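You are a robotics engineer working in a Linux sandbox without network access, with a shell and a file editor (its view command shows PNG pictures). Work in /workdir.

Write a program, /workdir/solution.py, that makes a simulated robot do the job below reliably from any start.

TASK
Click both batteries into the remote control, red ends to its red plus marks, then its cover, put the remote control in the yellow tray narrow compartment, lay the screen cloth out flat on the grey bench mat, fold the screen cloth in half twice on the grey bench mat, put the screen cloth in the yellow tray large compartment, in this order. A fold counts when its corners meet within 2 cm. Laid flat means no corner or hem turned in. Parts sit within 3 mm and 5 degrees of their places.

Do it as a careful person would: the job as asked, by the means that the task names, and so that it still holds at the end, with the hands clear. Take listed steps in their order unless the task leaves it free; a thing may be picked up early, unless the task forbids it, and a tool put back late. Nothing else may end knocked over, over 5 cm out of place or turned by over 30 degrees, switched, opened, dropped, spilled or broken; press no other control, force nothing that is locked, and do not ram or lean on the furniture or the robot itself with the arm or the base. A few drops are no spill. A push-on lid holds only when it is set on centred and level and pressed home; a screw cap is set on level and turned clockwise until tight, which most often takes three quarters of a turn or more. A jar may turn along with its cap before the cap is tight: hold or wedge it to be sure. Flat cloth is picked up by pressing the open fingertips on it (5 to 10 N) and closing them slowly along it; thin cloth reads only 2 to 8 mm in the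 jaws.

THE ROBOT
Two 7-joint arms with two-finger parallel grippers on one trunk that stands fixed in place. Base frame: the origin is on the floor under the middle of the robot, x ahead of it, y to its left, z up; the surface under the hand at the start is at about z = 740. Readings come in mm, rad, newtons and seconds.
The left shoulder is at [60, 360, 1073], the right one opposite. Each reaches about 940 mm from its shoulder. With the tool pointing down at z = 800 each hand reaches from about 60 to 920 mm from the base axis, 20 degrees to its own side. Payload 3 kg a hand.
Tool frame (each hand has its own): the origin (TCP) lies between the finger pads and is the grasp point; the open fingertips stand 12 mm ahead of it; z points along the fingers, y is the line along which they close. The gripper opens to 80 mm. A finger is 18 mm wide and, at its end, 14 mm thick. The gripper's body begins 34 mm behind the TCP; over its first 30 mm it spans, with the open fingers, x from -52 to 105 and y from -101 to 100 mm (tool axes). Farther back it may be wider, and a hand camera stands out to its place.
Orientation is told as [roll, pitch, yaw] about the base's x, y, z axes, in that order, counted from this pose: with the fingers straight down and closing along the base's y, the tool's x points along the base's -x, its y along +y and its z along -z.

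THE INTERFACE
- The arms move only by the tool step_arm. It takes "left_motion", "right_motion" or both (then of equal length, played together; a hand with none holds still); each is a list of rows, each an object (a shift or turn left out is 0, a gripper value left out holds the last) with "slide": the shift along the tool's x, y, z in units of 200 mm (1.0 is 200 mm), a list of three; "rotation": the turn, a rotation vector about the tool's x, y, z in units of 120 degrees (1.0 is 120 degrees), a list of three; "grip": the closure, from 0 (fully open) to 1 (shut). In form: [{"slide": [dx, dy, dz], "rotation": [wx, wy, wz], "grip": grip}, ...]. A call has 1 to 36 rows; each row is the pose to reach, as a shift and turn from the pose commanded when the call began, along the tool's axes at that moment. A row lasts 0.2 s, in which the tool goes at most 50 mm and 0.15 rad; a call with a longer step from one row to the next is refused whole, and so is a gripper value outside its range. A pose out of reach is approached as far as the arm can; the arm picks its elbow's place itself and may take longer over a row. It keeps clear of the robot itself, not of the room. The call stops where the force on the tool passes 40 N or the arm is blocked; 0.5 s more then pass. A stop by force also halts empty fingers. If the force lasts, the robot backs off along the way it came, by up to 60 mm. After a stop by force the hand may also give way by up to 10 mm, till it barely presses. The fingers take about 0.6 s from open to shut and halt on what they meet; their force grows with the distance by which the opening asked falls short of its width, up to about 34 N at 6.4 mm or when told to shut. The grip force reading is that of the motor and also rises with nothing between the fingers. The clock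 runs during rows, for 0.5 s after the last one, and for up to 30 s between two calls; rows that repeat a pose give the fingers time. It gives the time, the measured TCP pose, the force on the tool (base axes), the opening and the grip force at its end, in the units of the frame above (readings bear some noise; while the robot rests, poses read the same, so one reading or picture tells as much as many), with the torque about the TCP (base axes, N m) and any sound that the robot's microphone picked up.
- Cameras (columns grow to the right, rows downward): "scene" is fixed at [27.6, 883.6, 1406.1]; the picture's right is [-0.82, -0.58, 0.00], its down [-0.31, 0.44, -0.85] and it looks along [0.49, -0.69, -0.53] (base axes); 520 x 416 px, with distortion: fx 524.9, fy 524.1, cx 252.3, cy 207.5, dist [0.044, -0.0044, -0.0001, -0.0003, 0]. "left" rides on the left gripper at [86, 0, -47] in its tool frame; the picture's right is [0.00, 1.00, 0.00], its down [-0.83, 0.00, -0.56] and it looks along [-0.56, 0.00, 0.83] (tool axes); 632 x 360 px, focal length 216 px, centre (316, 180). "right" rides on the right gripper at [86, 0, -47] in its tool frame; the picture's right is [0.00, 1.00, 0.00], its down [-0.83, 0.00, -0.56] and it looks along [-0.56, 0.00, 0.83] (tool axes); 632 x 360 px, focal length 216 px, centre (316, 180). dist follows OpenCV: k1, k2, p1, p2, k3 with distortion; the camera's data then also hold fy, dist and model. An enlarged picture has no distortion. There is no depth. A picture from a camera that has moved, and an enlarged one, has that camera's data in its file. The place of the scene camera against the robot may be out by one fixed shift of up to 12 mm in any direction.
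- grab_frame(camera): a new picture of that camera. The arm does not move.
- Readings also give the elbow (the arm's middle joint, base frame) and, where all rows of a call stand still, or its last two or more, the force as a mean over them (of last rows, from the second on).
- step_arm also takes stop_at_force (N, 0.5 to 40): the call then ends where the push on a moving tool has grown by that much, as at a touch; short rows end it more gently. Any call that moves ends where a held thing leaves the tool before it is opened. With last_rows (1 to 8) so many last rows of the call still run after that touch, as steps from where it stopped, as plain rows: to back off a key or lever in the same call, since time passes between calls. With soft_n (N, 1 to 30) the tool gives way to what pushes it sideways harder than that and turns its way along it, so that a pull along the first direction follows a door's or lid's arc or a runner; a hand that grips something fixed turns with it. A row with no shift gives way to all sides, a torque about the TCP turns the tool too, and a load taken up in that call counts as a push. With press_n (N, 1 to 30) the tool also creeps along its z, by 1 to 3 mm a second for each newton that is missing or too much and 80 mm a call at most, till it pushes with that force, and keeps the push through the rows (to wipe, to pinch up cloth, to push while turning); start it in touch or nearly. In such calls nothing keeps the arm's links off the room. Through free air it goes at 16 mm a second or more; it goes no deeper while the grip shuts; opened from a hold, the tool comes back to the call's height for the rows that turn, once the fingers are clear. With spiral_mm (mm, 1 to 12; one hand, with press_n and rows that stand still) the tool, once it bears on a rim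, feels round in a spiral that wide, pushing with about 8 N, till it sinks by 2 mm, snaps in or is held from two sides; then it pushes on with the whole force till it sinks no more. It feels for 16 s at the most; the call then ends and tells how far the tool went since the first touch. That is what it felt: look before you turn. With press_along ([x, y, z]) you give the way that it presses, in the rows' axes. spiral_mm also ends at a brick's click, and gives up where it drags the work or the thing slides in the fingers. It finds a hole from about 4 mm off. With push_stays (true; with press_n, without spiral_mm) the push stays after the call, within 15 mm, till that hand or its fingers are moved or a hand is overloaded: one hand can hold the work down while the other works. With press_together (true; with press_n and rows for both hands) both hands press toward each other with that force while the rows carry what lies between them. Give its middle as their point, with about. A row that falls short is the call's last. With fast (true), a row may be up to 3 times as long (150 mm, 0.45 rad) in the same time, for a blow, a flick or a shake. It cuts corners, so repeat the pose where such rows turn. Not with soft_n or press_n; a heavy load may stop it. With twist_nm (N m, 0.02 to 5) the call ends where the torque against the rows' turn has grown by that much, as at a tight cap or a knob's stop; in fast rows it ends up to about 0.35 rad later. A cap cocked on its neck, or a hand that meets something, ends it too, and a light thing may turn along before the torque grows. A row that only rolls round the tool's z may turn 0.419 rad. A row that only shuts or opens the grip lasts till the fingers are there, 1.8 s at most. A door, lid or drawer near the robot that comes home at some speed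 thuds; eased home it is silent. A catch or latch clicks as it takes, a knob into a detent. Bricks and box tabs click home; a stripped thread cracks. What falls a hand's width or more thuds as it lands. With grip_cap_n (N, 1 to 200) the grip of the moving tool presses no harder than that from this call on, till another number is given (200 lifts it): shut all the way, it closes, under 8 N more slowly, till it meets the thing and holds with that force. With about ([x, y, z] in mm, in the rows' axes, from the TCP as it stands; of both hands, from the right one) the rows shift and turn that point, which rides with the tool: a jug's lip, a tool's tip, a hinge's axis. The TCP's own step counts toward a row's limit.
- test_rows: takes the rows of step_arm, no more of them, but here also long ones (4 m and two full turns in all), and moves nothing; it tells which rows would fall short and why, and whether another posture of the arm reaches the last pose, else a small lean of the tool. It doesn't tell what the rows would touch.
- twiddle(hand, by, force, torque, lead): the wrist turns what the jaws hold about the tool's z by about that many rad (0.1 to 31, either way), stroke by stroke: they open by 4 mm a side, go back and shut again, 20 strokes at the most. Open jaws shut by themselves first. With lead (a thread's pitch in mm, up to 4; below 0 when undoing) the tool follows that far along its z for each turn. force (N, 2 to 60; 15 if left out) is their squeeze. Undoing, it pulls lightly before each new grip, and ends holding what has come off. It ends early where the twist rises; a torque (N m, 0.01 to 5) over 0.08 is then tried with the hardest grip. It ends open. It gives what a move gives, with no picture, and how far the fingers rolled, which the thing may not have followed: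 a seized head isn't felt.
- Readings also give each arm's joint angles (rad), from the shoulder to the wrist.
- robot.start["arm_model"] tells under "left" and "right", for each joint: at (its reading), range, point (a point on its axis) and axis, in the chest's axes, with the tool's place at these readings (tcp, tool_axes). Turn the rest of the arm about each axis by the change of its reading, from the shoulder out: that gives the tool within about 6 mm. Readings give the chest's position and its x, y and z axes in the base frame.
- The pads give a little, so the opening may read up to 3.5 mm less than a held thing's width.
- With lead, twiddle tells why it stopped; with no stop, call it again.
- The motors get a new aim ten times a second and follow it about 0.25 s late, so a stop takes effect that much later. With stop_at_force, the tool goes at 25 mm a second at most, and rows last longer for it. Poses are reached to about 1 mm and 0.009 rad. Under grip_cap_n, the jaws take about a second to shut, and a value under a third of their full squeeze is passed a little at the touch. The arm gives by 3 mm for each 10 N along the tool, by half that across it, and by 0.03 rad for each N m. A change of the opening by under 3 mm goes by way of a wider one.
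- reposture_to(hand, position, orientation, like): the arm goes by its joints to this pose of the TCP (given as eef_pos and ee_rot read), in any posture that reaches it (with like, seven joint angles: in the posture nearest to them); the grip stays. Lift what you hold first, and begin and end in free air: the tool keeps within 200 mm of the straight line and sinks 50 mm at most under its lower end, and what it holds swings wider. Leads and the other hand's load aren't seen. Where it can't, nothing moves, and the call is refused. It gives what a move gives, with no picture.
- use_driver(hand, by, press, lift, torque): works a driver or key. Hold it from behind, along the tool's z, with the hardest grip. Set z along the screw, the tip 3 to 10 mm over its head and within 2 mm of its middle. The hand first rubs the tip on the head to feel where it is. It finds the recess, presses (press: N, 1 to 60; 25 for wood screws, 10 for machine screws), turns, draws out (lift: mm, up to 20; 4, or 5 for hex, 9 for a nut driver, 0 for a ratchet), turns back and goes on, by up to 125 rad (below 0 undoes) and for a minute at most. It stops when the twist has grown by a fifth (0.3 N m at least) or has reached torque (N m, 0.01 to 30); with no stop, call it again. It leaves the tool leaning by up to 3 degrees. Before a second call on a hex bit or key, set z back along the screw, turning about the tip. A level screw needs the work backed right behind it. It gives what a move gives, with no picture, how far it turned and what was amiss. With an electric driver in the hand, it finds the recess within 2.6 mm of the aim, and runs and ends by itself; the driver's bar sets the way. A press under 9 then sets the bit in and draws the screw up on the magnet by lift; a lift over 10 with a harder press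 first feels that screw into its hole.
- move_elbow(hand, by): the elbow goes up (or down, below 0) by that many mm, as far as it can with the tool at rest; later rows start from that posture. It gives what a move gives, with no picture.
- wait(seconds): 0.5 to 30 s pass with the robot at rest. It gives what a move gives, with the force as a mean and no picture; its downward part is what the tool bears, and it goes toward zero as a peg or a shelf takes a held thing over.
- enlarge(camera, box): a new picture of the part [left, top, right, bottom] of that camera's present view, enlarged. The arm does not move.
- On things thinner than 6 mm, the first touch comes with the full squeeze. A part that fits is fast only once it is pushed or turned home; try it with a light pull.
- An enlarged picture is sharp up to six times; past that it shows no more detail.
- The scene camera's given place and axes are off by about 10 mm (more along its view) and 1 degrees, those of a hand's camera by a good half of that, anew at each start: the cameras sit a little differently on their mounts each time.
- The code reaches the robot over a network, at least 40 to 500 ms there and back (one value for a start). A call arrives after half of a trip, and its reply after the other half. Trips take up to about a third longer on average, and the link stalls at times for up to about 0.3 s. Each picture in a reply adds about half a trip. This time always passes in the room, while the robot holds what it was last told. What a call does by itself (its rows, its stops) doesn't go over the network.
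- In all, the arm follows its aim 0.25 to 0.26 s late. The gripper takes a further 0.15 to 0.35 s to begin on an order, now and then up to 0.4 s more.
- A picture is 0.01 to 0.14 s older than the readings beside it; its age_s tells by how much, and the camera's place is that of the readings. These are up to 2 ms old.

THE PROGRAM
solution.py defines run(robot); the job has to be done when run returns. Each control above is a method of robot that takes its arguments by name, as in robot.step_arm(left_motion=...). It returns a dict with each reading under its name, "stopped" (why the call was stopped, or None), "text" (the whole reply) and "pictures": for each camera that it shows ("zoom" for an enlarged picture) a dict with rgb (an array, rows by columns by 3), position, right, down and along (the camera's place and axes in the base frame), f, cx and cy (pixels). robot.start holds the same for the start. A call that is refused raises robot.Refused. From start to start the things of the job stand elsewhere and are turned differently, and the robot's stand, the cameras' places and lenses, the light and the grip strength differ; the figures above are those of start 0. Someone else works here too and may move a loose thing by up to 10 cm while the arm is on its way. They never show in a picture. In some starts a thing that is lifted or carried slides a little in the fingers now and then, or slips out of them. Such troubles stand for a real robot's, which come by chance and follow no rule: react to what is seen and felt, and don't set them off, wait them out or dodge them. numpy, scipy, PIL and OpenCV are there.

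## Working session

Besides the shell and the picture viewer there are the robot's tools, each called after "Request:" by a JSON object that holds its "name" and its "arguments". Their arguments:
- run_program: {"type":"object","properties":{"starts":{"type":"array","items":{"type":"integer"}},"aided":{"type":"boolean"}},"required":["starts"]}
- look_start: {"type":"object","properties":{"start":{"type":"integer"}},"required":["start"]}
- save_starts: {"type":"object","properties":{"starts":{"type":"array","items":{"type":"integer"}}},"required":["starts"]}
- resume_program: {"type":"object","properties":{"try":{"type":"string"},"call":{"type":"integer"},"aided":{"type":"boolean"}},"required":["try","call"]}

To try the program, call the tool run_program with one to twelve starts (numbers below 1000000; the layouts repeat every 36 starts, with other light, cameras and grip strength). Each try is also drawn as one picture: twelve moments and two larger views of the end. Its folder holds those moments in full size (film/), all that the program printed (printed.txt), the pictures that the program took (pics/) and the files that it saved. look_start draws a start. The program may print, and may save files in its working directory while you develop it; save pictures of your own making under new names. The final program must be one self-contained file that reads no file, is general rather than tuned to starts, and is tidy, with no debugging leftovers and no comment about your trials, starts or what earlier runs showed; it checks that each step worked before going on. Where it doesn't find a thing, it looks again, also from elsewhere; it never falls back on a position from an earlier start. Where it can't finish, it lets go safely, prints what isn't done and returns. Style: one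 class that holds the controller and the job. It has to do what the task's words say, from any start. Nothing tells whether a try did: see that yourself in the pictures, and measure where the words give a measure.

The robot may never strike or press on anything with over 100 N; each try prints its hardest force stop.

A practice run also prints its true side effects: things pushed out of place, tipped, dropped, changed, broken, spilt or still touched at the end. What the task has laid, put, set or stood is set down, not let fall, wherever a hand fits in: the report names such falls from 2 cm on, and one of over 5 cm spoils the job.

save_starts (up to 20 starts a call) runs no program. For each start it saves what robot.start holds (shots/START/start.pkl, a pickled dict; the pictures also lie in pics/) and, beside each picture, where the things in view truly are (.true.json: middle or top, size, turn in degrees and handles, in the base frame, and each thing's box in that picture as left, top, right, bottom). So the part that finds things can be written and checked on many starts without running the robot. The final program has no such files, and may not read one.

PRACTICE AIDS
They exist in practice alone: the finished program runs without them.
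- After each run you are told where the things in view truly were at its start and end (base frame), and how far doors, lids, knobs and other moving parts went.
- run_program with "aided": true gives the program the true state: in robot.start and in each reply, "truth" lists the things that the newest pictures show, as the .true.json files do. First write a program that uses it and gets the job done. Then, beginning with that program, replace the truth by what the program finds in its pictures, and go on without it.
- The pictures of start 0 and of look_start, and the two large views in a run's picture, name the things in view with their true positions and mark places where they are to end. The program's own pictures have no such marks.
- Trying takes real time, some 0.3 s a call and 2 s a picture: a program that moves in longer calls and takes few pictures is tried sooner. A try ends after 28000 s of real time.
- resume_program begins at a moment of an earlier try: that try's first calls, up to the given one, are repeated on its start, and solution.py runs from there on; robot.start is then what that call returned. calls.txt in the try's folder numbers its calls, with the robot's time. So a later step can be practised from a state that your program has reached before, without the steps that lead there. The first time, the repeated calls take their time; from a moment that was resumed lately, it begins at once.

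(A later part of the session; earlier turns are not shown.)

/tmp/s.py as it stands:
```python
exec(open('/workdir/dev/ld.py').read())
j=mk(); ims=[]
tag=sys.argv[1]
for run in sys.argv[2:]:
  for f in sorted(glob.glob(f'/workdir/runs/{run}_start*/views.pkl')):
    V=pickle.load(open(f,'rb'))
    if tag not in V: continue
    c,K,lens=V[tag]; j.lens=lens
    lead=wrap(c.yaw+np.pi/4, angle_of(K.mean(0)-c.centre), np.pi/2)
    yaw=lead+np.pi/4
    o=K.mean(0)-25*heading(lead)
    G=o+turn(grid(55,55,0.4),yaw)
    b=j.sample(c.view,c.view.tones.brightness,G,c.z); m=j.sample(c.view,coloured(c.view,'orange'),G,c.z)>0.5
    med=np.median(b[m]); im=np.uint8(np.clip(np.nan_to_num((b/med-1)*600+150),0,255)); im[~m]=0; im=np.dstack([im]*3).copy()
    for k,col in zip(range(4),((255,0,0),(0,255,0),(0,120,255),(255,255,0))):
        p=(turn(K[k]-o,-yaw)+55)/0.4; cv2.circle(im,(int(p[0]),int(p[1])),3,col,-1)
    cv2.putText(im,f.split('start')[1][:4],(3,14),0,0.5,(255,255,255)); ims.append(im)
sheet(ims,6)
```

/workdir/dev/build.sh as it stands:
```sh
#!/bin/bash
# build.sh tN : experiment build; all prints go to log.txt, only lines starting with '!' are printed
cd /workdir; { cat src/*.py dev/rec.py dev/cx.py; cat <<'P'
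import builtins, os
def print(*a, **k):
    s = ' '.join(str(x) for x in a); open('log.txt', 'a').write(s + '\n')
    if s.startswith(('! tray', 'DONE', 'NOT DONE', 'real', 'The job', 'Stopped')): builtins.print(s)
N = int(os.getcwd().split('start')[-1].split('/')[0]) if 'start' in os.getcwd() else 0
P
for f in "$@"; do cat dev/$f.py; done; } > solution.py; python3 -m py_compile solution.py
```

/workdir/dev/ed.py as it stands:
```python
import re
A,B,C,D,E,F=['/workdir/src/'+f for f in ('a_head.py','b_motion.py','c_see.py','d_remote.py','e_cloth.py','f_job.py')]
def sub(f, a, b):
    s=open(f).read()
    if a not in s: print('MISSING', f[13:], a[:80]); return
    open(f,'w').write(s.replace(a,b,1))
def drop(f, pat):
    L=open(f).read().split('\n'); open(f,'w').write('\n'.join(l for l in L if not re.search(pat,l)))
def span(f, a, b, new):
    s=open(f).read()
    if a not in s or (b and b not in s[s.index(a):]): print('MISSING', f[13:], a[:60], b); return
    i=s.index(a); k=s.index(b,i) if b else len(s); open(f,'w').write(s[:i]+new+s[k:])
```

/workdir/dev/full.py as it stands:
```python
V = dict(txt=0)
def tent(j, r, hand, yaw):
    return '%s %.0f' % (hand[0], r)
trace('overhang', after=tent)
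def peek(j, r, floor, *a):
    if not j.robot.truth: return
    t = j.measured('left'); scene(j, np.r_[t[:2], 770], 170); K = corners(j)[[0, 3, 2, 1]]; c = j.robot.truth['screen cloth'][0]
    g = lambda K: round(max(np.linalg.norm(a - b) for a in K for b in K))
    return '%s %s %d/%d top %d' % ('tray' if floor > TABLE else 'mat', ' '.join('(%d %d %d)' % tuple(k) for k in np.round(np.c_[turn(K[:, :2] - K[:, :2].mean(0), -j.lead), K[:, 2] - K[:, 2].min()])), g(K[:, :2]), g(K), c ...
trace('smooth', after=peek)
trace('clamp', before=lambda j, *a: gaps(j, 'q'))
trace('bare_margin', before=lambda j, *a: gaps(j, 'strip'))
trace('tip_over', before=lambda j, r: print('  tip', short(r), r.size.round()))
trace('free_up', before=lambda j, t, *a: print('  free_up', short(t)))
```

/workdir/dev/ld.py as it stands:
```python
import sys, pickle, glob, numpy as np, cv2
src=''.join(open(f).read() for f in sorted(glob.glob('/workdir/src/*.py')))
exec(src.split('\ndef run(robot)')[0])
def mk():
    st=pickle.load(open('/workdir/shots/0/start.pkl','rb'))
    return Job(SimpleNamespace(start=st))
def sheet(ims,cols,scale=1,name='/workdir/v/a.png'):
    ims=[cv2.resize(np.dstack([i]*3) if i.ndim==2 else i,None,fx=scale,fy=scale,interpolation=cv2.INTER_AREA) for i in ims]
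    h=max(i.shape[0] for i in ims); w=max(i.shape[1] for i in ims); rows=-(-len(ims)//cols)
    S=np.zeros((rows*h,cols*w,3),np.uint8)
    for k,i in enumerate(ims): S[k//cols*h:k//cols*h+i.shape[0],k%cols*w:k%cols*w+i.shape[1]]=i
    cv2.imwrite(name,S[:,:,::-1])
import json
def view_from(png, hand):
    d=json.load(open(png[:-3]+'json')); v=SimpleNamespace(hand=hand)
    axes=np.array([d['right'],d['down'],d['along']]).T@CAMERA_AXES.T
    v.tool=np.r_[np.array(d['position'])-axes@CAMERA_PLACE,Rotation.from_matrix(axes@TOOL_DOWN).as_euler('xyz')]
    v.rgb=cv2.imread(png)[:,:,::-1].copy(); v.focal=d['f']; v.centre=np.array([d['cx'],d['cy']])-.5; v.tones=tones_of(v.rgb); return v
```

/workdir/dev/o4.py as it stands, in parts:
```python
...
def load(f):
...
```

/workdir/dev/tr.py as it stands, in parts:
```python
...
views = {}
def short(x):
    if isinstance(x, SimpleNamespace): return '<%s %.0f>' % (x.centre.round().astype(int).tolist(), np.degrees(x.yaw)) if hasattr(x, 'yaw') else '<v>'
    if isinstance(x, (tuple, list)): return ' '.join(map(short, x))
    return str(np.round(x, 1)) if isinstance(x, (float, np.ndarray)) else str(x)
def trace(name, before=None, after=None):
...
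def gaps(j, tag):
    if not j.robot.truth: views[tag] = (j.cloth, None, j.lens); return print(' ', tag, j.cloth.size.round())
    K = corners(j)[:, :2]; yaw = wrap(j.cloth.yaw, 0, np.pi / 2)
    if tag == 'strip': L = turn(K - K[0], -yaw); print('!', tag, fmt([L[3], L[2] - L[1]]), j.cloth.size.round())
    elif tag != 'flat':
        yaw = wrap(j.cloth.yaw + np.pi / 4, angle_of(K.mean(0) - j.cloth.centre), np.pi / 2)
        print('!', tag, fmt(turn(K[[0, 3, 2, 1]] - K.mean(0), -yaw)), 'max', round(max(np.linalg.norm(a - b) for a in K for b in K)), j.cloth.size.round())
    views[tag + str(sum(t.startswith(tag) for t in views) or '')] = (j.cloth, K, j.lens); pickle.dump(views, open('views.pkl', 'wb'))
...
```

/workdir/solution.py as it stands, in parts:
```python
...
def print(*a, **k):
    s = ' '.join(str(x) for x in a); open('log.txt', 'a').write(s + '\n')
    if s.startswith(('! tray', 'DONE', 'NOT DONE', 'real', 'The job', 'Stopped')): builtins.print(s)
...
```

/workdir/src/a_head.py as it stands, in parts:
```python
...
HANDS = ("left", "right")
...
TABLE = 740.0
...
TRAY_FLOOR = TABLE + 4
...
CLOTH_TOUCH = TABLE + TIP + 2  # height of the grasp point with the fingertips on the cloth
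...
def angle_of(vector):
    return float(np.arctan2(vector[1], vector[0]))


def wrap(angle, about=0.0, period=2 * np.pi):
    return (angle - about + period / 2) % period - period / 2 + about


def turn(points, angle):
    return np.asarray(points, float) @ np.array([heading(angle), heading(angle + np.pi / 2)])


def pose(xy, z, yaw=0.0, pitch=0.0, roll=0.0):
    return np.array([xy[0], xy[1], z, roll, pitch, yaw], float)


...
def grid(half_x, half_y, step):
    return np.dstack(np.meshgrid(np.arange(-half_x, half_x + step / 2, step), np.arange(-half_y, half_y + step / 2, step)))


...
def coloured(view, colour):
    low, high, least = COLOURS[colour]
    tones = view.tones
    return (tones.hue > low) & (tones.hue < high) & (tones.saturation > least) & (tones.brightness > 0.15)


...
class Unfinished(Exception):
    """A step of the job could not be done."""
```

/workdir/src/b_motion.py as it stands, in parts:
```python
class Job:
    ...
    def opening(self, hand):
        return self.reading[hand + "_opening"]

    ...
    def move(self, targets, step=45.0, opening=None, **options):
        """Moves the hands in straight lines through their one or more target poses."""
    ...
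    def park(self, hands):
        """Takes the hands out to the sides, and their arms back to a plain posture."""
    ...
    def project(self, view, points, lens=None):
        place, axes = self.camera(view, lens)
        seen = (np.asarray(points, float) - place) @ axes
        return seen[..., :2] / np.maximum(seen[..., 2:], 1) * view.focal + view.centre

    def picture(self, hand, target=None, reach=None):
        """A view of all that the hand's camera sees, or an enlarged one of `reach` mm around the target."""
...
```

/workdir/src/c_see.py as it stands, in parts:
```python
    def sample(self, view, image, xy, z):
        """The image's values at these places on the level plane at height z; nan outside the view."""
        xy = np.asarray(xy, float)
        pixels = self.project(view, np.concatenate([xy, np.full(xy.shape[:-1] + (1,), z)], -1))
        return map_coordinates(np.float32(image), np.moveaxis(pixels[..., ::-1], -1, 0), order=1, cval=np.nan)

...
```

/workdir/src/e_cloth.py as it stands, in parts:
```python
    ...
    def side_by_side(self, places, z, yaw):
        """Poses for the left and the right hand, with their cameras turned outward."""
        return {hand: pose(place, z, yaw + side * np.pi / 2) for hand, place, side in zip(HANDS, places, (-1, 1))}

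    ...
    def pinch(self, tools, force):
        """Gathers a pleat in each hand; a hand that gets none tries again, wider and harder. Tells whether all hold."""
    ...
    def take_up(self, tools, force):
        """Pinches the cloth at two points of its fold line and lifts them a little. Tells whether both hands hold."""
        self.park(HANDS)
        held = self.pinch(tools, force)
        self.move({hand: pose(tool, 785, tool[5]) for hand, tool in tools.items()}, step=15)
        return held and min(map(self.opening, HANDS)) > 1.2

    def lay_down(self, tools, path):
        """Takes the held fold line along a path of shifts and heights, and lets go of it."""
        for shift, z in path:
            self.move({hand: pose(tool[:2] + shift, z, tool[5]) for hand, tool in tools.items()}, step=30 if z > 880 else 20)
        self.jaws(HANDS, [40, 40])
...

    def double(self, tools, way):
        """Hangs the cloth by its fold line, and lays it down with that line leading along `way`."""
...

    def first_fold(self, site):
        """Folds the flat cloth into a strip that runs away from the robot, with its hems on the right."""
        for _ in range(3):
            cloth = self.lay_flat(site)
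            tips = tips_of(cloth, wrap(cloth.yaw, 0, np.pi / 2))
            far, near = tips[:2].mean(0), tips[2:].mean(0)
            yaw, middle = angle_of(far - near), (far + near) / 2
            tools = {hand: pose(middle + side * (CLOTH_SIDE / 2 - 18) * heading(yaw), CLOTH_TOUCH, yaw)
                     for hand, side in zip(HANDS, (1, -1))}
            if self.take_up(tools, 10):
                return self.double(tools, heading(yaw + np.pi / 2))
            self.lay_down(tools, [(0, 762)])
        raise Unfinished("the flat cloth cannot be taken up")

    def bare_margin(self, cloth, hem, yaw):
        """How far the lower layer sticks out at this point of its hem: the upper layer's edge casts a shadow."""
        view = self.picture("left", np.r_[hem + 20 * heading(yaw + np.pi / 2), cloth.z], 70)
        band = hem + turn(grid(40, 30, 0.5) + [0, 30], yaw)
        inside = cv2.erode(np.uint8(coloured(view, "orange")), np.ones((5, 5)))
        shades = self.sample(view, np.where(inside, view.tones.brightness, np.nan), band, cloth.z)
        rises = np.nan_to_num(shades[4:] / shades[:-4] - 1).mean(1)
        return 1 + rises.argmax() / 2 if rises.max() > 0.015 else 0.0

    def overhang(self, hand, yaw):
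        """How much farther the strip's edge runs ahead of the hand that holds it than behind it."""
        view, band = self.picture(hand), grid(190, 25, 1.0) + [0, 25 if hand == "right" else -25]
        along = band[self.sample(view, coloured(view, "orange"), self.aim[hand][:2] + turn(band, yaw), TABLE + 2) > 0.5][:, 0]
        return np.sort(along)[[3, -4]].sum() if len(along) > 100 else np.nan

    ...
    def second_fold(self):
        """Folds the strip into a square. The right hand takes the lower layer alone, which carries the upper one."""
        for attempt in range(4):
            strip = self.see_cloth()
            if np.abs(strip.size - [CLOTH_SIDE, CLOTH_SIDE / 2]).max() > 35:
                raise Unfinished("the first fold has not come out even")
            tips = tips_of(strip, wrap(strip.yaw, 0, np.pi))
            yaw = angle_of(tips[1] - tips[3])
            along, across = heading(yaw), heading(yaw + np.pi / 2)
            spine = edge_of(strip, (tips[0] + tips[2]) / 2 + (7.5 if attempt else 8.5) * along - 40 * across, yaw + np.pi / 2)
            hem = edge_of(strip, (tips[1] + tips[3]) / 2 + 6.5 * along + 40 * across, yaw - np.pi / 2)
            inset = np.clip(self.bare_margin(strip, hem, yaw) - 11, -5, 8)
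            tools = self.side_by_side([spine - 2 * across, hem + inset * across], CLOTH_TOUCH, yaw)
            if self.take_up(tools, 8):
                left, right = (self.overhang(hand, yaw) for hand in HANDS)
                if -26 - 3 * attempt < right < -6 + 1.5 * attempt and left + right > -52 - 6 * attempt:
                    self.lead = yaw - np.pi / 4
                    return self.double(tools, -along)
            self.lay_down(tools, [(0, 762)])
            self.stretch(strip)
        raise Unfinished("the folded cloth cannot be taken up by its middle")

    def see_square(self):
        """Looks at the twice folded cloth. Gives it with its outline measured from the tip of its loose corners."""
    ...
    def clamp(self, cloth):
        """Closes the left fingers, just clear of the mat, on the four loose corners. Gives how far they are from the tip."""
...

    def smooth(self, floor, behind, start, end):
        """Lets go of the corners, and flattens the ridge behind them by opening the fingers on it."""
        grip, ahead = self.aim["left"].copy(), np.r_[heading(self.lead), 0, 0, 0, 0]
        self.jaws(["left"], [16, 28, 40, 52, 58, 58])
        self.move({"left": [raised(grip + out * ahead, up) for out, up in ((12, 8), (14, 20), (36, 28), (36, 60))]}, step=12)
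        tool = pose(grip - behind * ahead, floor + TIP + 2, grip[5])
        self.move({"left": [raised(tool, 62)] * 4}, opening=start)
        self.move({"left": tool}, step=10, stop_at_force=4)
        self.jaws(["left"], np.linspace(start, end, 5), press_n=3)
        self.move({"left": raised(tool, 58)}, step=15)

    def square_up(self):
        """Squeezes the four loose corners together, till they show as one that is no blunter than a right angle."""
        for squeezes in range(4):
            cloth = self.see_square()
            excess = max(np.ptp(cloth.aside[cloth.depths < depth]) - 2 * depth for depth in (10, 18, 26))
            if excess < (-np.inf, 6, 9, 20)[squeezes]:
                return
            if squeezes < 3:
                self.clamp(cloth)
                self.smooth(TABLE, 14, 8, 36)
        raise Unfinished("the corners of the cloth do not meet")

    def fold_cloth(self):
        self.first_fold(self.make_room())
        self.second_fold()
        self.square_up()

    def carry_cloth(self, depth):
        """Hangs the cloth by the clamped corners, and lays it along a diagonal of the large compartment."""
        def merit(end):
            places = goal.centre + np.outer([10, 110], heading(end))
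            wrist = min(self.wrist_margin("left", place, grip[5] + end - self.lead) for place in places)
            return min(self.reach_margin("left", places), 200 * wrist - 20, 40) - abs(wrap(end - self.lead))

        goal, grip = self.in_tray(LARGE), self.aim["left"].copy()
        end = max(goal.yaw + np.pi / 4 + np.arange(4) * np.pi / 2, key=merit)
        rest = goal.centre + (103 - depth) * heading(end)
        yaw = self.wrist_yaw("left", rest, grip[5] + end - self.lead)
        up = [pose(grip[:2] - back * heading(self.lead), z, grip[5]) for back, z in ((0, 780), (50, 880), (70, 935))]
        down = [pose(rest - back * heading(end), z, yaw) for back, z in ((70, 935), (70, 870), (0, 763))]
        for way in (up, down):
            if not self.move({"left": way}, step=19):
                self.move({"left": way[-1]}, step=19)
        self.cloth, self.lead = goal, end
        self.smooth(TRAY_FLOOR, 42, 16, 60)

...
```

View /workdir/v/a.png

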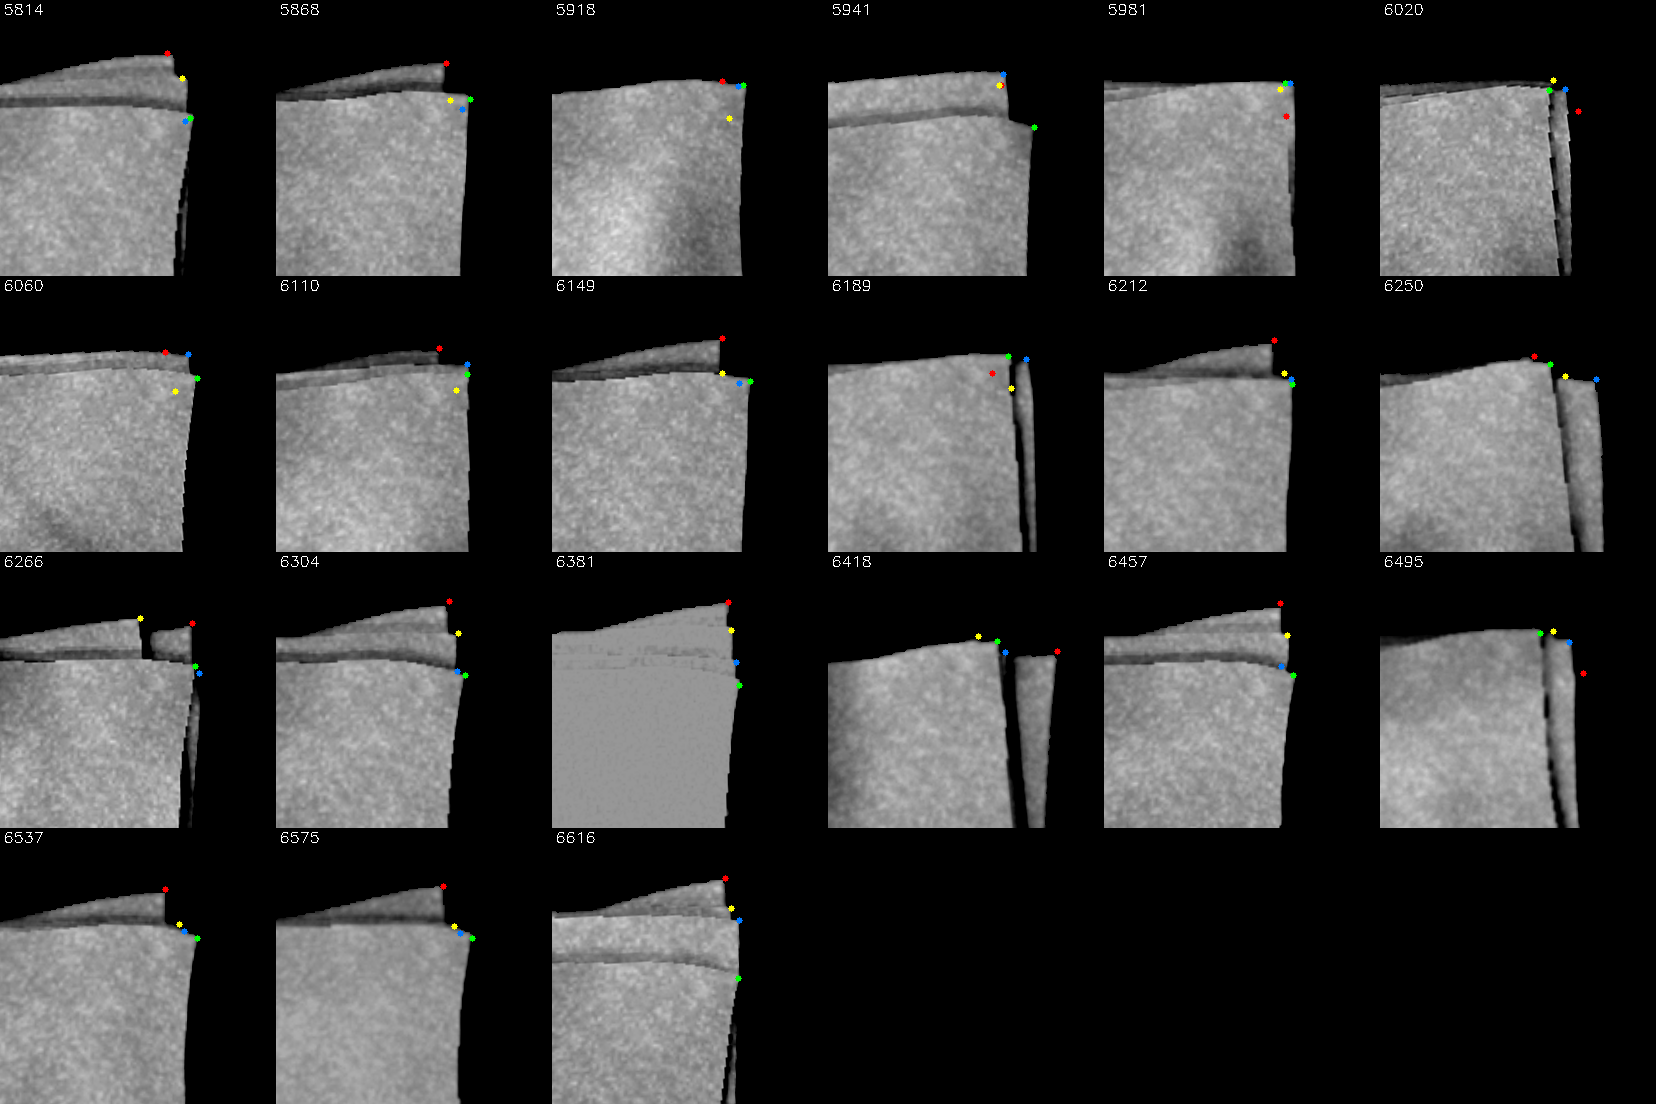

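```bash
cd /workdir; sed -i 's/b=j.sample(c.view,c.view.tones.brightness,G,c.z)/b=j.sample(c.view,c.view.rgb[...,:2].sum(-1,dtype=float),G,c.z)/' /tmp/s.py; python3 /tmp/s.py q1 071 072; grep -h "smooth" runs/07[12]_start*/log.txt | cut -c1-110 | grep tray
```

```text
  smooth tray (0 4 0) (1 -6 2) (-3 -2 2) (2 4 2) 11/11 top 774 
  smooth tray (3 4 0) (-3 -5 5) (-1 -1 6) (1 2 16) 11/16 top 771 
  smooth tray (-7 -4 0) (-10 9 1) (6 -4 10) (10 -1 10) 22/24 top 774 
  smooth tray (1 -11 0) (-10 9 0) (5 0 1) (4 2 2) 23/23 top 772 
  smooth tray (-10 3 0) (-7 2 2) (11 0 2) (6 -4 3) 22/22 top 777 
  smooth tray (0 4 0) (0 -2 3) (4 0 5) (-5 -2 9) 9/12 top 782 
  smooth tray (-9 -5 0) (-10 2 1) (9 4 9) (10 0 10) 21/22 top 777 
  smooth tray (-4 -8 8) (-8 6 0) (4 1 0) (7 1 12) 16/20 top 774 
  smooth tray (1 -10 0) (-4 4 1) (-1 2 3) (4 4 5) 15/15 top 769 
  smooth tray (-12 -7 0) (-3 4 0) (8 3 12) (7 0 12) 22/25 top 785 
  smooth tray (4 -7 0) (-2 4 4) (0 1 6) (-1 2 16) 13/19 top 768 
  smooth tray (-12 -10 0) (-3 3 0) (10 10 0) (5 -3 11) 31/31 top 790 
  smooth tray (8 4 0) (-6 -6 5) (-2 -1 8) (-1 3 9) 17/18 top 772 
  smooth tray (9 -9 0) (2 3 7) (-5 7 10) (-5 -1 12) 21/23 top 766 
  smooth tray (8 -4 0) (2 -2 2) (-5 3 10) (-5 4 11) 15/19 top 779 
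  smooth tray (10 1 2) (-6 -4 0) (0 2 4) (-3 0 5) 16/17 top 771 
  smooth tray (6 -4 0) (4 -4 12) (-6 1 11) (-4 6 11) 14/18 top 766 
  smooth tray (-10 12 2) (-3 -6 0) (9 3 11) (4 -9 10) 25/27 top 776 
  smooth tray (3 4 0) (1 3 6) (-6 -7 9) (2 0 21) 14/21 top 769 
  smooth tray (5 -11 0) (-2 3 4) (-1 1 11) (-1 7 9) 19/21 top 771 
  smooth tray (9 -5 0) (3 2 9) (3 -2 11) (-14 5 12) 25/28 top 772 
```

View /workdir/v/a.png

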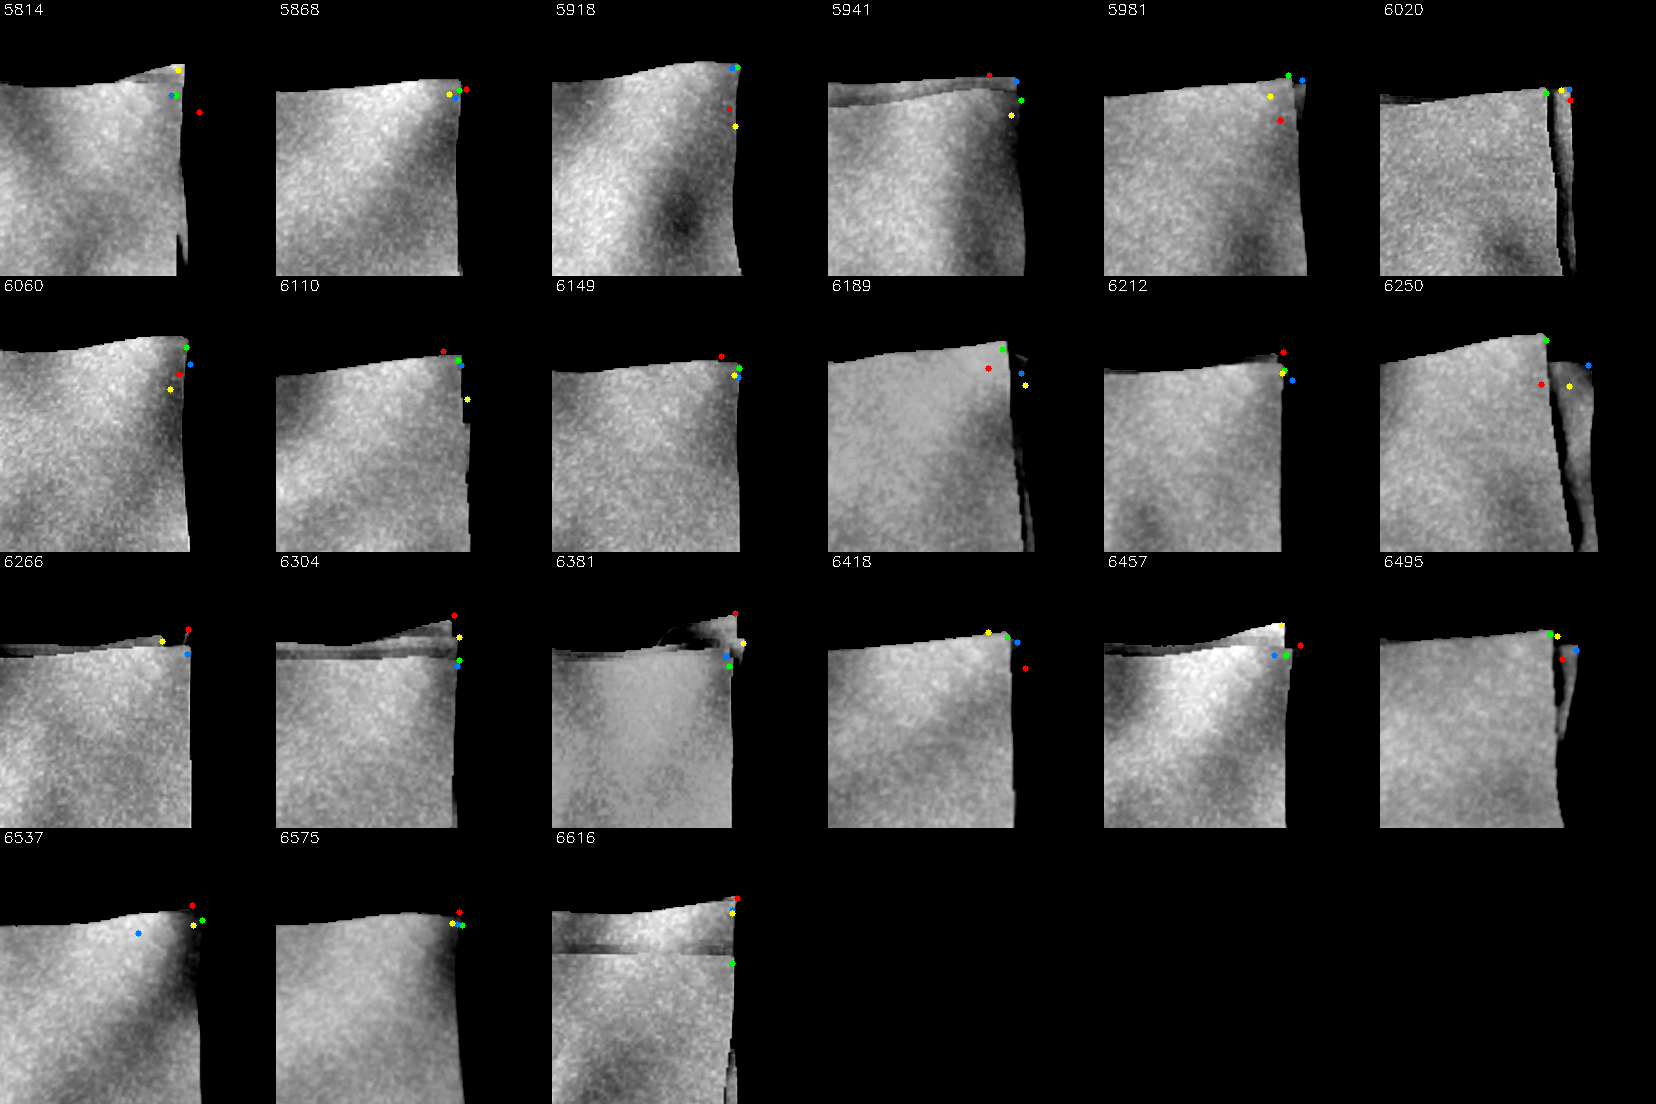

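```bash
cd /workdir; cat > /tmp/s2.py <<'EOF'
exec(open('/workdir/dev/ld.py').read())
j=mk()
rows=[]
def cloth_mask(v):
    t=v.tones; return (t.hue>-5)&(t.hue<34)&(t.saturation>0.4)&(t.brightness>0.12)
for run in sys.argv[1:]:
  for f in sorted(glob.glob(f'/workdir/runs/{run}_start*/views.pkl')):
    V=pickle.load(open(f,'rb'))
    for tag in V:
        if not tag.startswith('q'): continue
        c,K,lens=V[tag]; j.lens=lens
        if K is None or not hasattr(c,'view'): continue
        v=c.view
        lead=wrap(c.yaw+np.pi/4, angle_of(K.mean(0)-c.centre), np.pi/2); yaw=lead+np.pi/4
        out,aside=turn(c.outline-c.centre,-lead).T; dep=out.max()-out
        ex=max(np.ptp(aside[dep<d])-2*d for d in (10,18,26))
        loc=turn(c.outline[dep<45]-c.centre,-yaw); corner=c.centre+turn([loc[:,0].max(),loc[:,1].min()],yaw)
        KL=turn(K-corner,-yaw); dy=KL[1,1]-KL[:,1].min()
        inside=cv2.erode(np.uint8(coloured(v,'orange')),np.ones((3,3)))
        grey=np.where(inside,v.rgb.sum(-1,dtype=float),np.nan)
        res=[]
        for half,back in ((8,20),(12,24)):
            band=corner+turn(grid(half,24,0.5)+[-back,24],yaw)
            sh=j.sample(v,grey,band,c.z)
            rises=np.nan_to_num(sh[5:]/sh[:-5]-1).mean(1)
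            res+=[1+rises.argmax()/2,rises.max()*100]
        rows.append([int(f.split('start')[1][:4]),int(tag[1:] or 0),dy,ex,*res])
A=np.array(rows)
for r in A[np.argsort(A[:,2])]: print('%d q%d dy%3.0f ex%3.0f | %3.0f %4.1f | %3.0f %4.1f'%tuple(r), end='     ' if (globals().__setitem__('n',globals().get('n',0)+1) or n%3) else '\n')
EOF
python3 /tmp/s2.py 069 071 072
cat > /tmp/s3.py <<'EOF'
exec(open('/workdir/dev/ld.py').read())
j=mk(); ims=[]
for n,tag in ((5814,'q1'),(6381,'q1'),(6189,'q1'),(6537,'q1'),(6418,'q'),(6266,'q')):
    c,K,lens=pickle.load(open(glob.glob(f'/workdir/runs/07?_start{n}/views.pkl')[0],'rb'))[tag]; j.lens=lens; v=c.view
    p=j.project(v,np.r_[K.mean(0),744]).astype(int); s=np.s_[max(0,p[1]-45):p[1]+45,max(0,p[0]-45):p[0]+45]
    ims.append(cv2.resize(v.rgb[s],None,fx=3,fy=3)); t=v.tones
    m=(t.saturation[s]>0.3)&~coloured(v,'orange')[s]
    print(n,v.rgb.shape,m.sum(),np.percentile(t.hue[s][m],[10,50,90]).round(),np.percentile(t.saturation[s][m],[10,50,90]).round(2),'cloth',np.median(t.hue[coloured(v,'orange')]).round(),np.median(t.saturation[coloured(v,'orange')]).round(2))
sheet(ims,6)
EOF
python3 /tmp/s3.py
```

```text
5383 q1 dy  0 ex  4 |  42  1.3 |  40  0.7     5345 q1 dy  0 ex  3 |  24  1.5 |  19  1.0     5308 q3 dy  0 ex  3 |  35  0.7 |  40  0.7
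5308 q4 dy  0 ex  3 |   4  2.5 |   4  3.1     5461 q1 dy  0 ex  1 |  42  1.9 |  20  0.6     5461 q3 dy  0 ex  9 |   6  2.8 |  11  2.1
6495 q3 dy  0 ex 12 |  20  3.4 |  20  2.5     6250 q1 dy  0 ex 20 |  46  4.9 |  46  3.3     6189 q2 dy  0 ex  3 |  42  2.2 |  42  1.5
6250 q3 dy  0 ex 17 |  36  5.1 |  40  4.4     6250 q2 dy  0 ex 12 |  44  6.0 |  32  4.3     6189 q0 dy  0 ex  8 |  14  1.6 |  41  1.6
6060 q1 dy  0 ex  0 |  42  1.3 |  41  1.1     6189 q1 dy  0 ex  9 |  42  2.0 |  42  1.3     5981 q1 dy  0 ex  0 |  40  1.9 |  39  2.0
5918 q1 dy  0 ex  1 |  14  0.5 |  14  0.6     6495 q2 dy  0 ex 10 |   4  2.2 |  38  1.9     6495 q1 dy  0 ex  6 |   6  2.1 |  39  1.6
5586 q4 dy  0 ex  1 |  42  5.6 |   4  9.3     5981 q0 dy  0 ex  3 |  41  1.9 |  40  1.9     5868 q1 dy  0 ex  1 |  42  1.7 |  41  0.7
5308 q1 dy  1 ex  2 |  42  1.2 |  41  0.9     6495 q0 dy  1 ex 12 |   7  3.9 |   7  2.8     5461 q0 dy  1 ex  5 |  20  2.0 |  20  1.8
5461 q2 dy  1 ex -1 |  44  2.3 |  44  1.5     5345 q3 dy  1 ex  1 |  42  1.4 |  46  1.0     5345 q4 dy  1 ex -1 |   4  9.6 |   4 11.9
5461 q4 dy  1 ex -1 |   6  2.6 |  42  1.9     6020 q1 dy  1 ex  2 |   6  2.4 |  40  2.4     5918 q0 dy  2 ex  3 |  20  1.5 |  40  1.1
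6418 q1 dy  2 ex  3 |  42  2.5 |  42  2.2     6418 q0 dy  2 ex  7 |  25  2.7 |  43  2.0     5267 q1 dy  3 ex  1 |  43  1.6 |  42  1.4
5345 q2 dy  3 ex  2 |  42  3.2 |  41  1.7     6250 q0 dy  3 ex 17 |  28  2.3 |  43  1.7     6110 q1 dy  3 ex  4 |  42  2.7 |  42  2.3
5579 q3 dy  4 ex  1 |  45  0.6 |  40  0.8     6020 q0 dy  4 ex 12 |   4 32.1 |   4 28.3     5267 q2 dy  5 ex -4 |  12  4.1 |  10  3.0
6149 q1 dy  5 ex  2 |  42  2.1 |  42  1.9     5579 q1 dy  5 ex -1 |   4 15.4 |   4 16.2     5579 q4 dy  5 ex  4 |   4 10.1 |   4  6.8
6575 q1 dy  5 ex  1 |  42  1.1 |  26  0.9     6537 q1 dy  6 ex  2 |  44  1.5 |  43  0.4     5579 q2 dy  6 ex -1 |   6 15.3 |   6 11.1
5267 q4 dy  6 ex -5 |   5 10.9 |   5  7.5     5267 q3 dy  7 ex -0 |   4  6.2 |   4  4.2     5383 q3 dy  7 ex  4 |   4 32.3 |   4 21.8
6212 q1 dy  7 ex  4 |   4  7.3 |   4  4.9     5226 q4 dy  8 ex -1 |  46  3.7 |  46  3.0     5586 q1 dy  8 ex -1 |   5  3.0 |   5  2.0
5226 q2 dy  8 ex -3 |   7 16.4 |   6 19.1     5345 q0 dy  8 ex  8 |   6 10.3 |   6 10.6     5383 q4 dy  8 ex  3 |   4 39.1 |   4 26.7
5226 q3 dy  9 ex  3 |   6 34.0 |   6 22.9     5539 q4 dy 10 ex -3 |  39  1.7 |  14  3.2     5586 q3 dy 10 ex  5 |   6 49.9 |   6 33.6
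5941 q1 dy 10 ex  5 |   6 10.4 |   6 10.9     5187 q1 dy 10 ex  4 |   7 23.3 |   7 17.7     5814 q1 dy 10 ex  5 |   8 10.8 |   8  7.2
5499 q4 dy 10 ex  1 |   8 47.5 |   8 32.0     6060 q0 dy 10 ex  7 |   8 10.5 |   8 10.6     6266 q1 dy 10 ex -2 |   7 18.0 |   7 13.1
5539 q1 dy 10 ex  2 |   8 14.8 |   8 16.3     6110 q0 dy 10 ex 12 |   6 13.2 |   6 14.6     5539 q3 dy 11 ex  1 |   8 12.1 |   8 11.4
5308 q2 dy 11 ex 12 |   7 28.6 |   7 25.6     5383 q2 dy 11 ex  3 |   8 23.7 |   9 20.7     5499 q1 dy 12 ex -1 |   7 23.1 |   7 15.6
6457 q1 dy 12 ex  5 |   8  7.1 |  10 10.9     5539 q2 dy 12 ex  1 |  11  4.6 |  11  5.2     5267 q0 dy 12 ex  6 |   8 26.5 |   8 23.2
5499 q2 dy 13 ex -1 |  12 49.3 |  12 33.2     5539 q0 dy 14 ex  9 |  14  8.1 |  14  7.5     5499 q3 dy 14 ex -1 |  10 42.9 |  10 28.9
5579 q0 dy 14 ex 10 |  12 10.9 |  12  9.5     5868 q0 dy 15 ex 13 |  10 24.2 |  12 25.0     5586 q2 dy 16 ex  6 |  10 45.9 |  10 54.6
6149 q0 dy 17 ex 15 |  13 24.2 |  13 24.6     5308 q0 dy 17 ex 13 |  11 20.4 |  11 20.9     6212 q0 dy 18 ex 10 |  14 23.0 |  14 21.9
6304 q1 dy 18 ex  1 |  14 18.3 |  14 19.0     5424 q4 dy 18 ex  9 |  24 42.9 |  24 40.7     6266 q0 dy 19 ex  9 |  16 35.9 |  16 29.0
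5383 q0 dy 20 ex 14 |  14 23.3 |  14 21.9     6537 q0 dy 20 ex 17 |  12 20.6 |  12 19.9     5226 q1 dy 20 ex -3 |  14 18.3 |  15 22.7
6575 q0 dy 20 ex 14 |  15 18.5 |  14 18.2     6381 q1 dy 21 ex  1 |  14 30.1 |  14 21.5     5941 q0 dy 21 ex 16 |  18 14.6 |  18 14.7
5499 q0 dy 23 ex  9 |  18 19.5 |  18 18.6     5586 q0 dy 23 ex  9 |  18 18.5 |  18 19.9     5814 q0 dy 26 ex  9 |  20 18.7 |  20 18.7
6616 q1 dy 26 ex -3 |  24  6.8 |  24  4.9     6457 q0 dy 29 ex  4 |  22 20.5 |  22 17.3     5424 q1 dy 29 ex  4 |  24 21.0 |  24 17.4
6304 q0 dy 29 ex  5 |  22 20.6 |  22 17.6     5424 q3 dy 31 ex  4 |  28 19.1 |  28 18.0     5187 q0 dy 32 ex 23 |  24  9.5 |  24  9.3
5424 q2 dy 33 ex  5 |  27 25.5 |  27 23.3     6381 q0 dy 33 ex  2 |  26  4.9 |  20  4.2     5226 q0 dy 38 ex  6 |  32 11.5 |  32 10.1
6616 q0 dy 40 ex  8 |  34 11.0 |  14 11.4     5424 q0 dy 41 ex 12 |  34 15.8 |  33 13.2     5187 q4 dy 45 ex 12 |   4 36.5 |   4 25.2
5187 q3 dy 69 ex  6 |   6  2.2 |   6  1.1     5187 q2 dy 70 ex  6 |   4 15.3 |   4 12.0     5814 (360, 632, 3) 83 [15. 18. 20.] [0.31 0.38 0.44] cloth 23.0 0.72
6381 (360, 632, 3) 63 [18. 19. 21.] [0.32 0.38 0.44] cloth 23.0 0.7
6189 (360, 632, 3) 75 [15. 17. 19.] [0.32 0.37 0.43] cloth 22.0 0.7
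6537 (360, 632, 3) 72 [17. 18. 20.] [0.32 0.39 0.44] cloth 23.0 0.71
6418 (360, 632, 3) 68 [16. 17. 18.] [0.31 0.37 0.43] cloth 22.0 0.72
6266 (360, 632, 3) 53 [18. 19. 22.] [0.32 0.38 0.43] cloth 23.0 0.72
```

View /workdir/v/a.png

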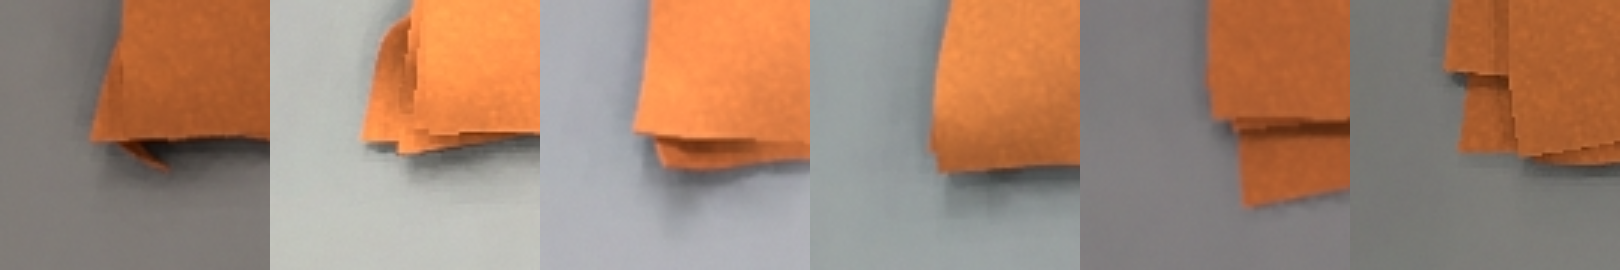

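```bash
cd /workdir; cp -r src src_072; cat > /tmp/e.py <<'EOF'
exec(open('/workdir/dev/ed.py').read())
sub(E, '''        """Pinches the cloth at two points of its fold line and lifts them a little. Tells whether both hands hold."""
        self.park(HANDS)
        held = self.pinch(tools, force)
        self.move({hand: pose(tool, 785, tool[5]) for hand, tool in tools.items()}, step=15)
        return held and min(map(self.opening, HANDS)) > 1.2
''', '''        """Pinches the cloth at two points of its fold line and lifts them a little. If both hold, gives the pleats' widths."""
        self.park(HANDS)
        held = self.pinch(tools, force)
        pleats = {hand: self.opening(hand) for hand in HANDS}
        self.move({hand: pose(tool, 785, tool[5]) for hand, tool in tools.items()}, step=15)
        return pleats if held and min(map(self.opening, HANDS)) > 1.2 else None
''')
span(E, '''    def bare_margin(''', '''    def overhang(''', '''    def bare_margin(self, view, hem, yaw, size, contrast):
        """How far the lower layers stick out at this point of their hem: the upper layer's edge casts a shadow.

        It is looked for in a band of that size, along the hem and inward from it.
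        """
        band = hem + turn(grid(size[0] / 2, size[1] / 2, 0.5) + [0, size[1] / 2], yaw)
        inside = cv2.erode(np.uint8(coloured(view, "orange")), np.ones((5, 5)))
        shades = self.sample(view, np.where(inside, view.rgb.mean(-1), np.nan), band, TABLE + 2)
        rises = np.nan_to_num(shades[4:] / shades[:-4] - 1).mean(1)
        return 1 + rises.argmax() / 2 if rises.max() > contrast else 0.0

''')
sub(E, '''(7.5 if attempt else 8.5) * along''', '''9 * along''')
span(E, '''            inset = np.clip(self.bare_margin''', '''            self.lay_down(tools, [(0, 762)])
            self.stretch''', '''            view = self.picture("left", np.r_[hem + 20 * across, strip.z], 70)
            inset = np.clip(self.bare_margin(view, hem, yaw, (80, 60), 0.015) - 11, -5, 8)
            tools = self.side_by_side([spine - 2 * across, hem + inset * across], CLOTH_TOUCH, yaw)
            pleats = self.take_up(tools, 8)
            if pleats:
                left, right = (self.overhang(hand, yaw) for hand in HANDS)
                margins = (right + 26, -9.5 - right, (left + right + 52) / 2, 8 * (pleats["left"] - 2.55))
                if all(margin > -2.5 * attempt for margin in margins):
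                    self.lead = yaw - np.pi / 4
                    return self.double(tools, -along)
''')
sub(E, '''    def smooth(self, floor, behind, start, end):''', '''    def smooth(self, floor):''')
sub(E, '''grip - behind * ahead''', '''grip - 14 * ahead''')
sub(E, '''* 4}, opening=start)''', '''* 4}, opening=8)''')
sub(E, '''np.linspace(start, end, 5)''', '''np.linspace(8, 36, 5)''')
span(E, '''    def square_up(self):''', '''    def fold_cloth(''', '''    def stagger(self, cloth):
        """How far the lower layers' corners stick out beyond the hem of the top one."""
        yaw = self.lead + np.pi / 4
        along, across = turn(cloth.outline[cloth.depths < 45], -yaw).T
        return 3 + self.bare_margin(cloth.view, turn([along.max() - 20, across.min()], yaw), yaw, (16, 38), 0.04)

    def square_up(self):
        """Squeezes the four loose corners together, till they show as one."""
        cloth = self.see_square()
        bluntness = max(np.ptp(cloth.aside[cloth.depths < depth]) - 2 * depth for depth in (10, 18, 26))
        spread = max(bluntness + 3, self.stagger(cloth))
        for _ in range(3):
            if spread < 13.5:
                return
            self.clamp(cloth)
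            self.smooth(TABLE)
            cloth = self.see_square()
            spread = self.stagger(cloth)
        if spread > 32:
            raise Unfinished("the corners of the cloth do not meet")

''')
sub(E, '''self.smooth(TRAY_FLOOR, 42, 16, 60)''', '''self.smooth(TRAY_FLOOR)''')
sub(E, '''self.smooth(TABLE, 14, 8, 36)''', '''self.smooth(TABLE)''')
sub('/workdir/dev/full.py', '''trace('bare_margin', before=lambda j, *a: gaps(j, 'strip'))''', '''trace('bare_margin', before=lambda j, v, h, y, s, c: gaps(j, 'strip') if s[0] > 50 else None, after=lambda j, r, *a: short(r))''')
EOF
python3 /tmp/e.py; cat > /tmp/s4.py <<'EOF'
exec(open('/workdir/dev/ld.py').read())
j=mk(); rows=[]
for run in sys.argv[1:]:
  for f in sorted(glob.glob(f'/workdir/runs/{run}_start*/views.pkl')):
    V=pickle.load(open(f,'rb'))
    for tag in V:
        if not tag.startswith('q'): continue
        c,K,lens=V[tag]; j.lens=lens
        if K is None or not hasattr(c,'view'): continue
        j.lead=lead=wrap(c.yaw+np.pi/4, angle_of(K.mean(0)-c.centre), np.pi/2); yaw=lead+np.pi/4
        out,c.aside=turn(c.outline-c.centre,-lead).T; c.depths=out.max()-out
        KL=turn(K,-yaw); rows.append((KL[1,1]-KL[:,1].min(), j.stagger(c)))
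print(' '.join('%.0f/%.0f'%r for r in sorted(rows)))
EOF
python3 /tmp/s4.py 069 071 072; grep -h "smooth" runs/07[12]_start*/log.txt | grep mat | awk '{print $(NF-2)}' | tr '\n' ' '
```

```text
0/3 0/3 0/3 0/3 0/3 0/3 0/3 0/3 0/3 0/3 0/3 0/3 0/3 0/3 0/3 0/3 0/36 0/38 0/38 0/3 0/3 1/3 1/3 1/3 1/3 1/3 1/3 1/3 1/3 2/3 2/3 2/3 3/3 3/3 3/3 3/3 4/3 4/6 5/14 5/3 5/8 5/3 5/3 6/3 6/10 6/8 7/3 7/7 7/3 8/3 8/3 8/10 8/9 8/8 9/10 10/3 10/8 10/8 10/10 10/11 10/10 10/11 10/10 10/11 10/9 11/11 11/10 11/12 12/10 12/12 12/14 12/11 13/14 14/16 14/12 14/16 15/14 16/14 17/16 17/14 18/16 18/18 18/28 19/19 20/17 20/16 20/20 20/18 21/16 21/21 23/21 23/20 26/24 26/26 29/25 29/28 29/26 31/32 32/11 33/30 33/24 38/36 40/37 41/38 45/8 69/3 70/8
19/21 7/11 24/25 18/18 18/18 10/13 18/21 22/22 10/11 17/23 16/22 12/14 21/23 22/23 23/23 11/12 20/21 21/23 21/21 12/14 12/13 20/22 21/22 26/27 5/7 26/27 
```

```bash
cd /workdir; cat > /tmp/e.py <<'EOF'
exec(open('/workdir/dev/ed.py').read())
sub(E, '''if rises.max() > contrast else''', '''if rises.max() - np.median(rises) > contrast else''')
EOF
python3 /tmp/e.py; python3 /tmp/s4.py 069 071 072; dev/build.sh tr full; python3 -c "
L=[3,6,7,11,16,17,19,24,27,30,32,34]; print([36*(184+i)+l for i,l in enumerate(L)])"
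```

```text
0/3 0/3 0/3 0/3 0/3 0/3 0/3 0/3 0/3 0/3 0/3 0/3 0/3 0/3 0/3 0/3 0/36 0/38 0/38 0/3 0/3 1/3 1/3 1/3 1/3 1/3 1/36 1/3 1/3 2/3 2/3 2/3 3/3 3/3 3/3 3/3 4/3 4/6 5/14 5/3 5/8 5/6 5/3 6/3 6/10 6/8 7/3 7/7 7/3 8/3 8/3 8/10 8/9 8/8 9/10 10/3 10/8 10/8 10/10 10/11 10/10 10/11 10/10 10/11 10/9 11/11 11/10 11/12 12/10 12/12 12/14 12/11 13/14 14/16 14/12 14/16 15/14 16/14 17/16 17/14 18/16 18/18 18/28 19/19 20/17 20/16 20/20 20/18 21/16 21/21 23/21 23/20 26/24 26/26 29/25 29/28 29/26 31/32 32/11 33/30 33/24 38/36 40/37 41/38 45/8 69/3 70/8
[6627, 6666, 6703, 6743, 6784, 6821, 6859, 6900, 6939, 6978, 7016, 7054]
```

```bash
cd /workdir; for v in "26 16" "30 16" "28 12"; do set -- $v; sed -i -E "s/along.max\(\) - [0-9]+, across.min\(\)\], yaw\), yaw, \([0-9]+, 38\)/along.max() - $1, across.min()], yaw), yaw, ($2, 38)/" src/e_cloth.py; echo $v; python3 /tmp/s4.py 069 071 072 | tr ' ' '\n' | awk -F/ '{d=$1-$2; if ((d>6&&$1>12)||d<-6) printf "%s ", $0} END{print ""}'; done
```

```text
26 16
0/8 18/27 26/3 32/11 33/24 40/18 45/7 69/3 70/8 
30 16
0/8 1/8 10/17 18/27 21/14 26/3 32/12 33/24 40/18 45/3 69/3 70/8 
28 12
0/8 1/38 10/17 18/27 21/14 26/3 32/12 33/24 40/18 45/3 69/3 70/8 
```

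```bash
cd /workdir; t() { python3 /tmp/s4.py 067 068 069 071 072 | tr ' ' '\n' | awk -F/ '{d=$1-$2; if ((d>6&&$1>12)||d<-6) printf "%s ", $0} END{print " n=" NR}'; }; setb() { sed -i -E "s/along.max\(\) - [0-9]+, across.min\(\)\], yaw\), yaw, \([0-9]+, 38\), [0-9.]+/along.max() - $1, across.min()], yaw), yaw, ($2, 38), $3/" src/e_cloth.py; echo $@; t; }; setb 20 16 0.04; setb 24 14 0.04; setb 24 20 0.035; sed -i 's/rises = np.nan_to_num(shades\[4:\] \/ shades\[:-4\] - 1).mean(1)/rises = np.median(np.nan_to_num(shades[4:] \/ shades[:-4] - 1), 1)/' src/e_cloth.py; echo median; setb 20 16 0.04; setb 22 20 0.035;  sed -i 's/rises = np.median(np.nan_to_num(shades\[4:\] \/ shades\[:-4\] - 1), 1)/rises = np.nan_to_num(shades[4:] \/ shades[:-4] - 1).mean(1)/' src/e_cloth.py; grep -n "rises =" src/e_cloth.py
```

```text
20 16 0.04
0/24 0/36 0/38 0/38 1/36 3/28 5/14 18/28 24/14 31/19 32/11 33/24 36/24 45/8 69/3 70/8  n=155
24 14 0.04
0/24 0/32 0/8 3/28 18/27 24/14 32/11 33/24 40/18 45/7 69/3 70/8  n=155
24 20 0.035
0/24 0/36 0/38 0/8 1/36 3/28 18/27 24/14 31/19 32/11 33/24 40/18 45/7 69/3 70/8  n=155
median
20 16 0.04
0/24 0/38 1/36 3/29 18/28 24/14 33/24 45/30 69/3 70/8  n=155
22 20 0.035
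0/22 0/38 1/36 18/27 32/11 33/24 40/18 45/30 69/3 70/8  n=155
143:        rises = np.nan_to_num(shades[4:] / shades[:-4] - 1).mean(1)
```

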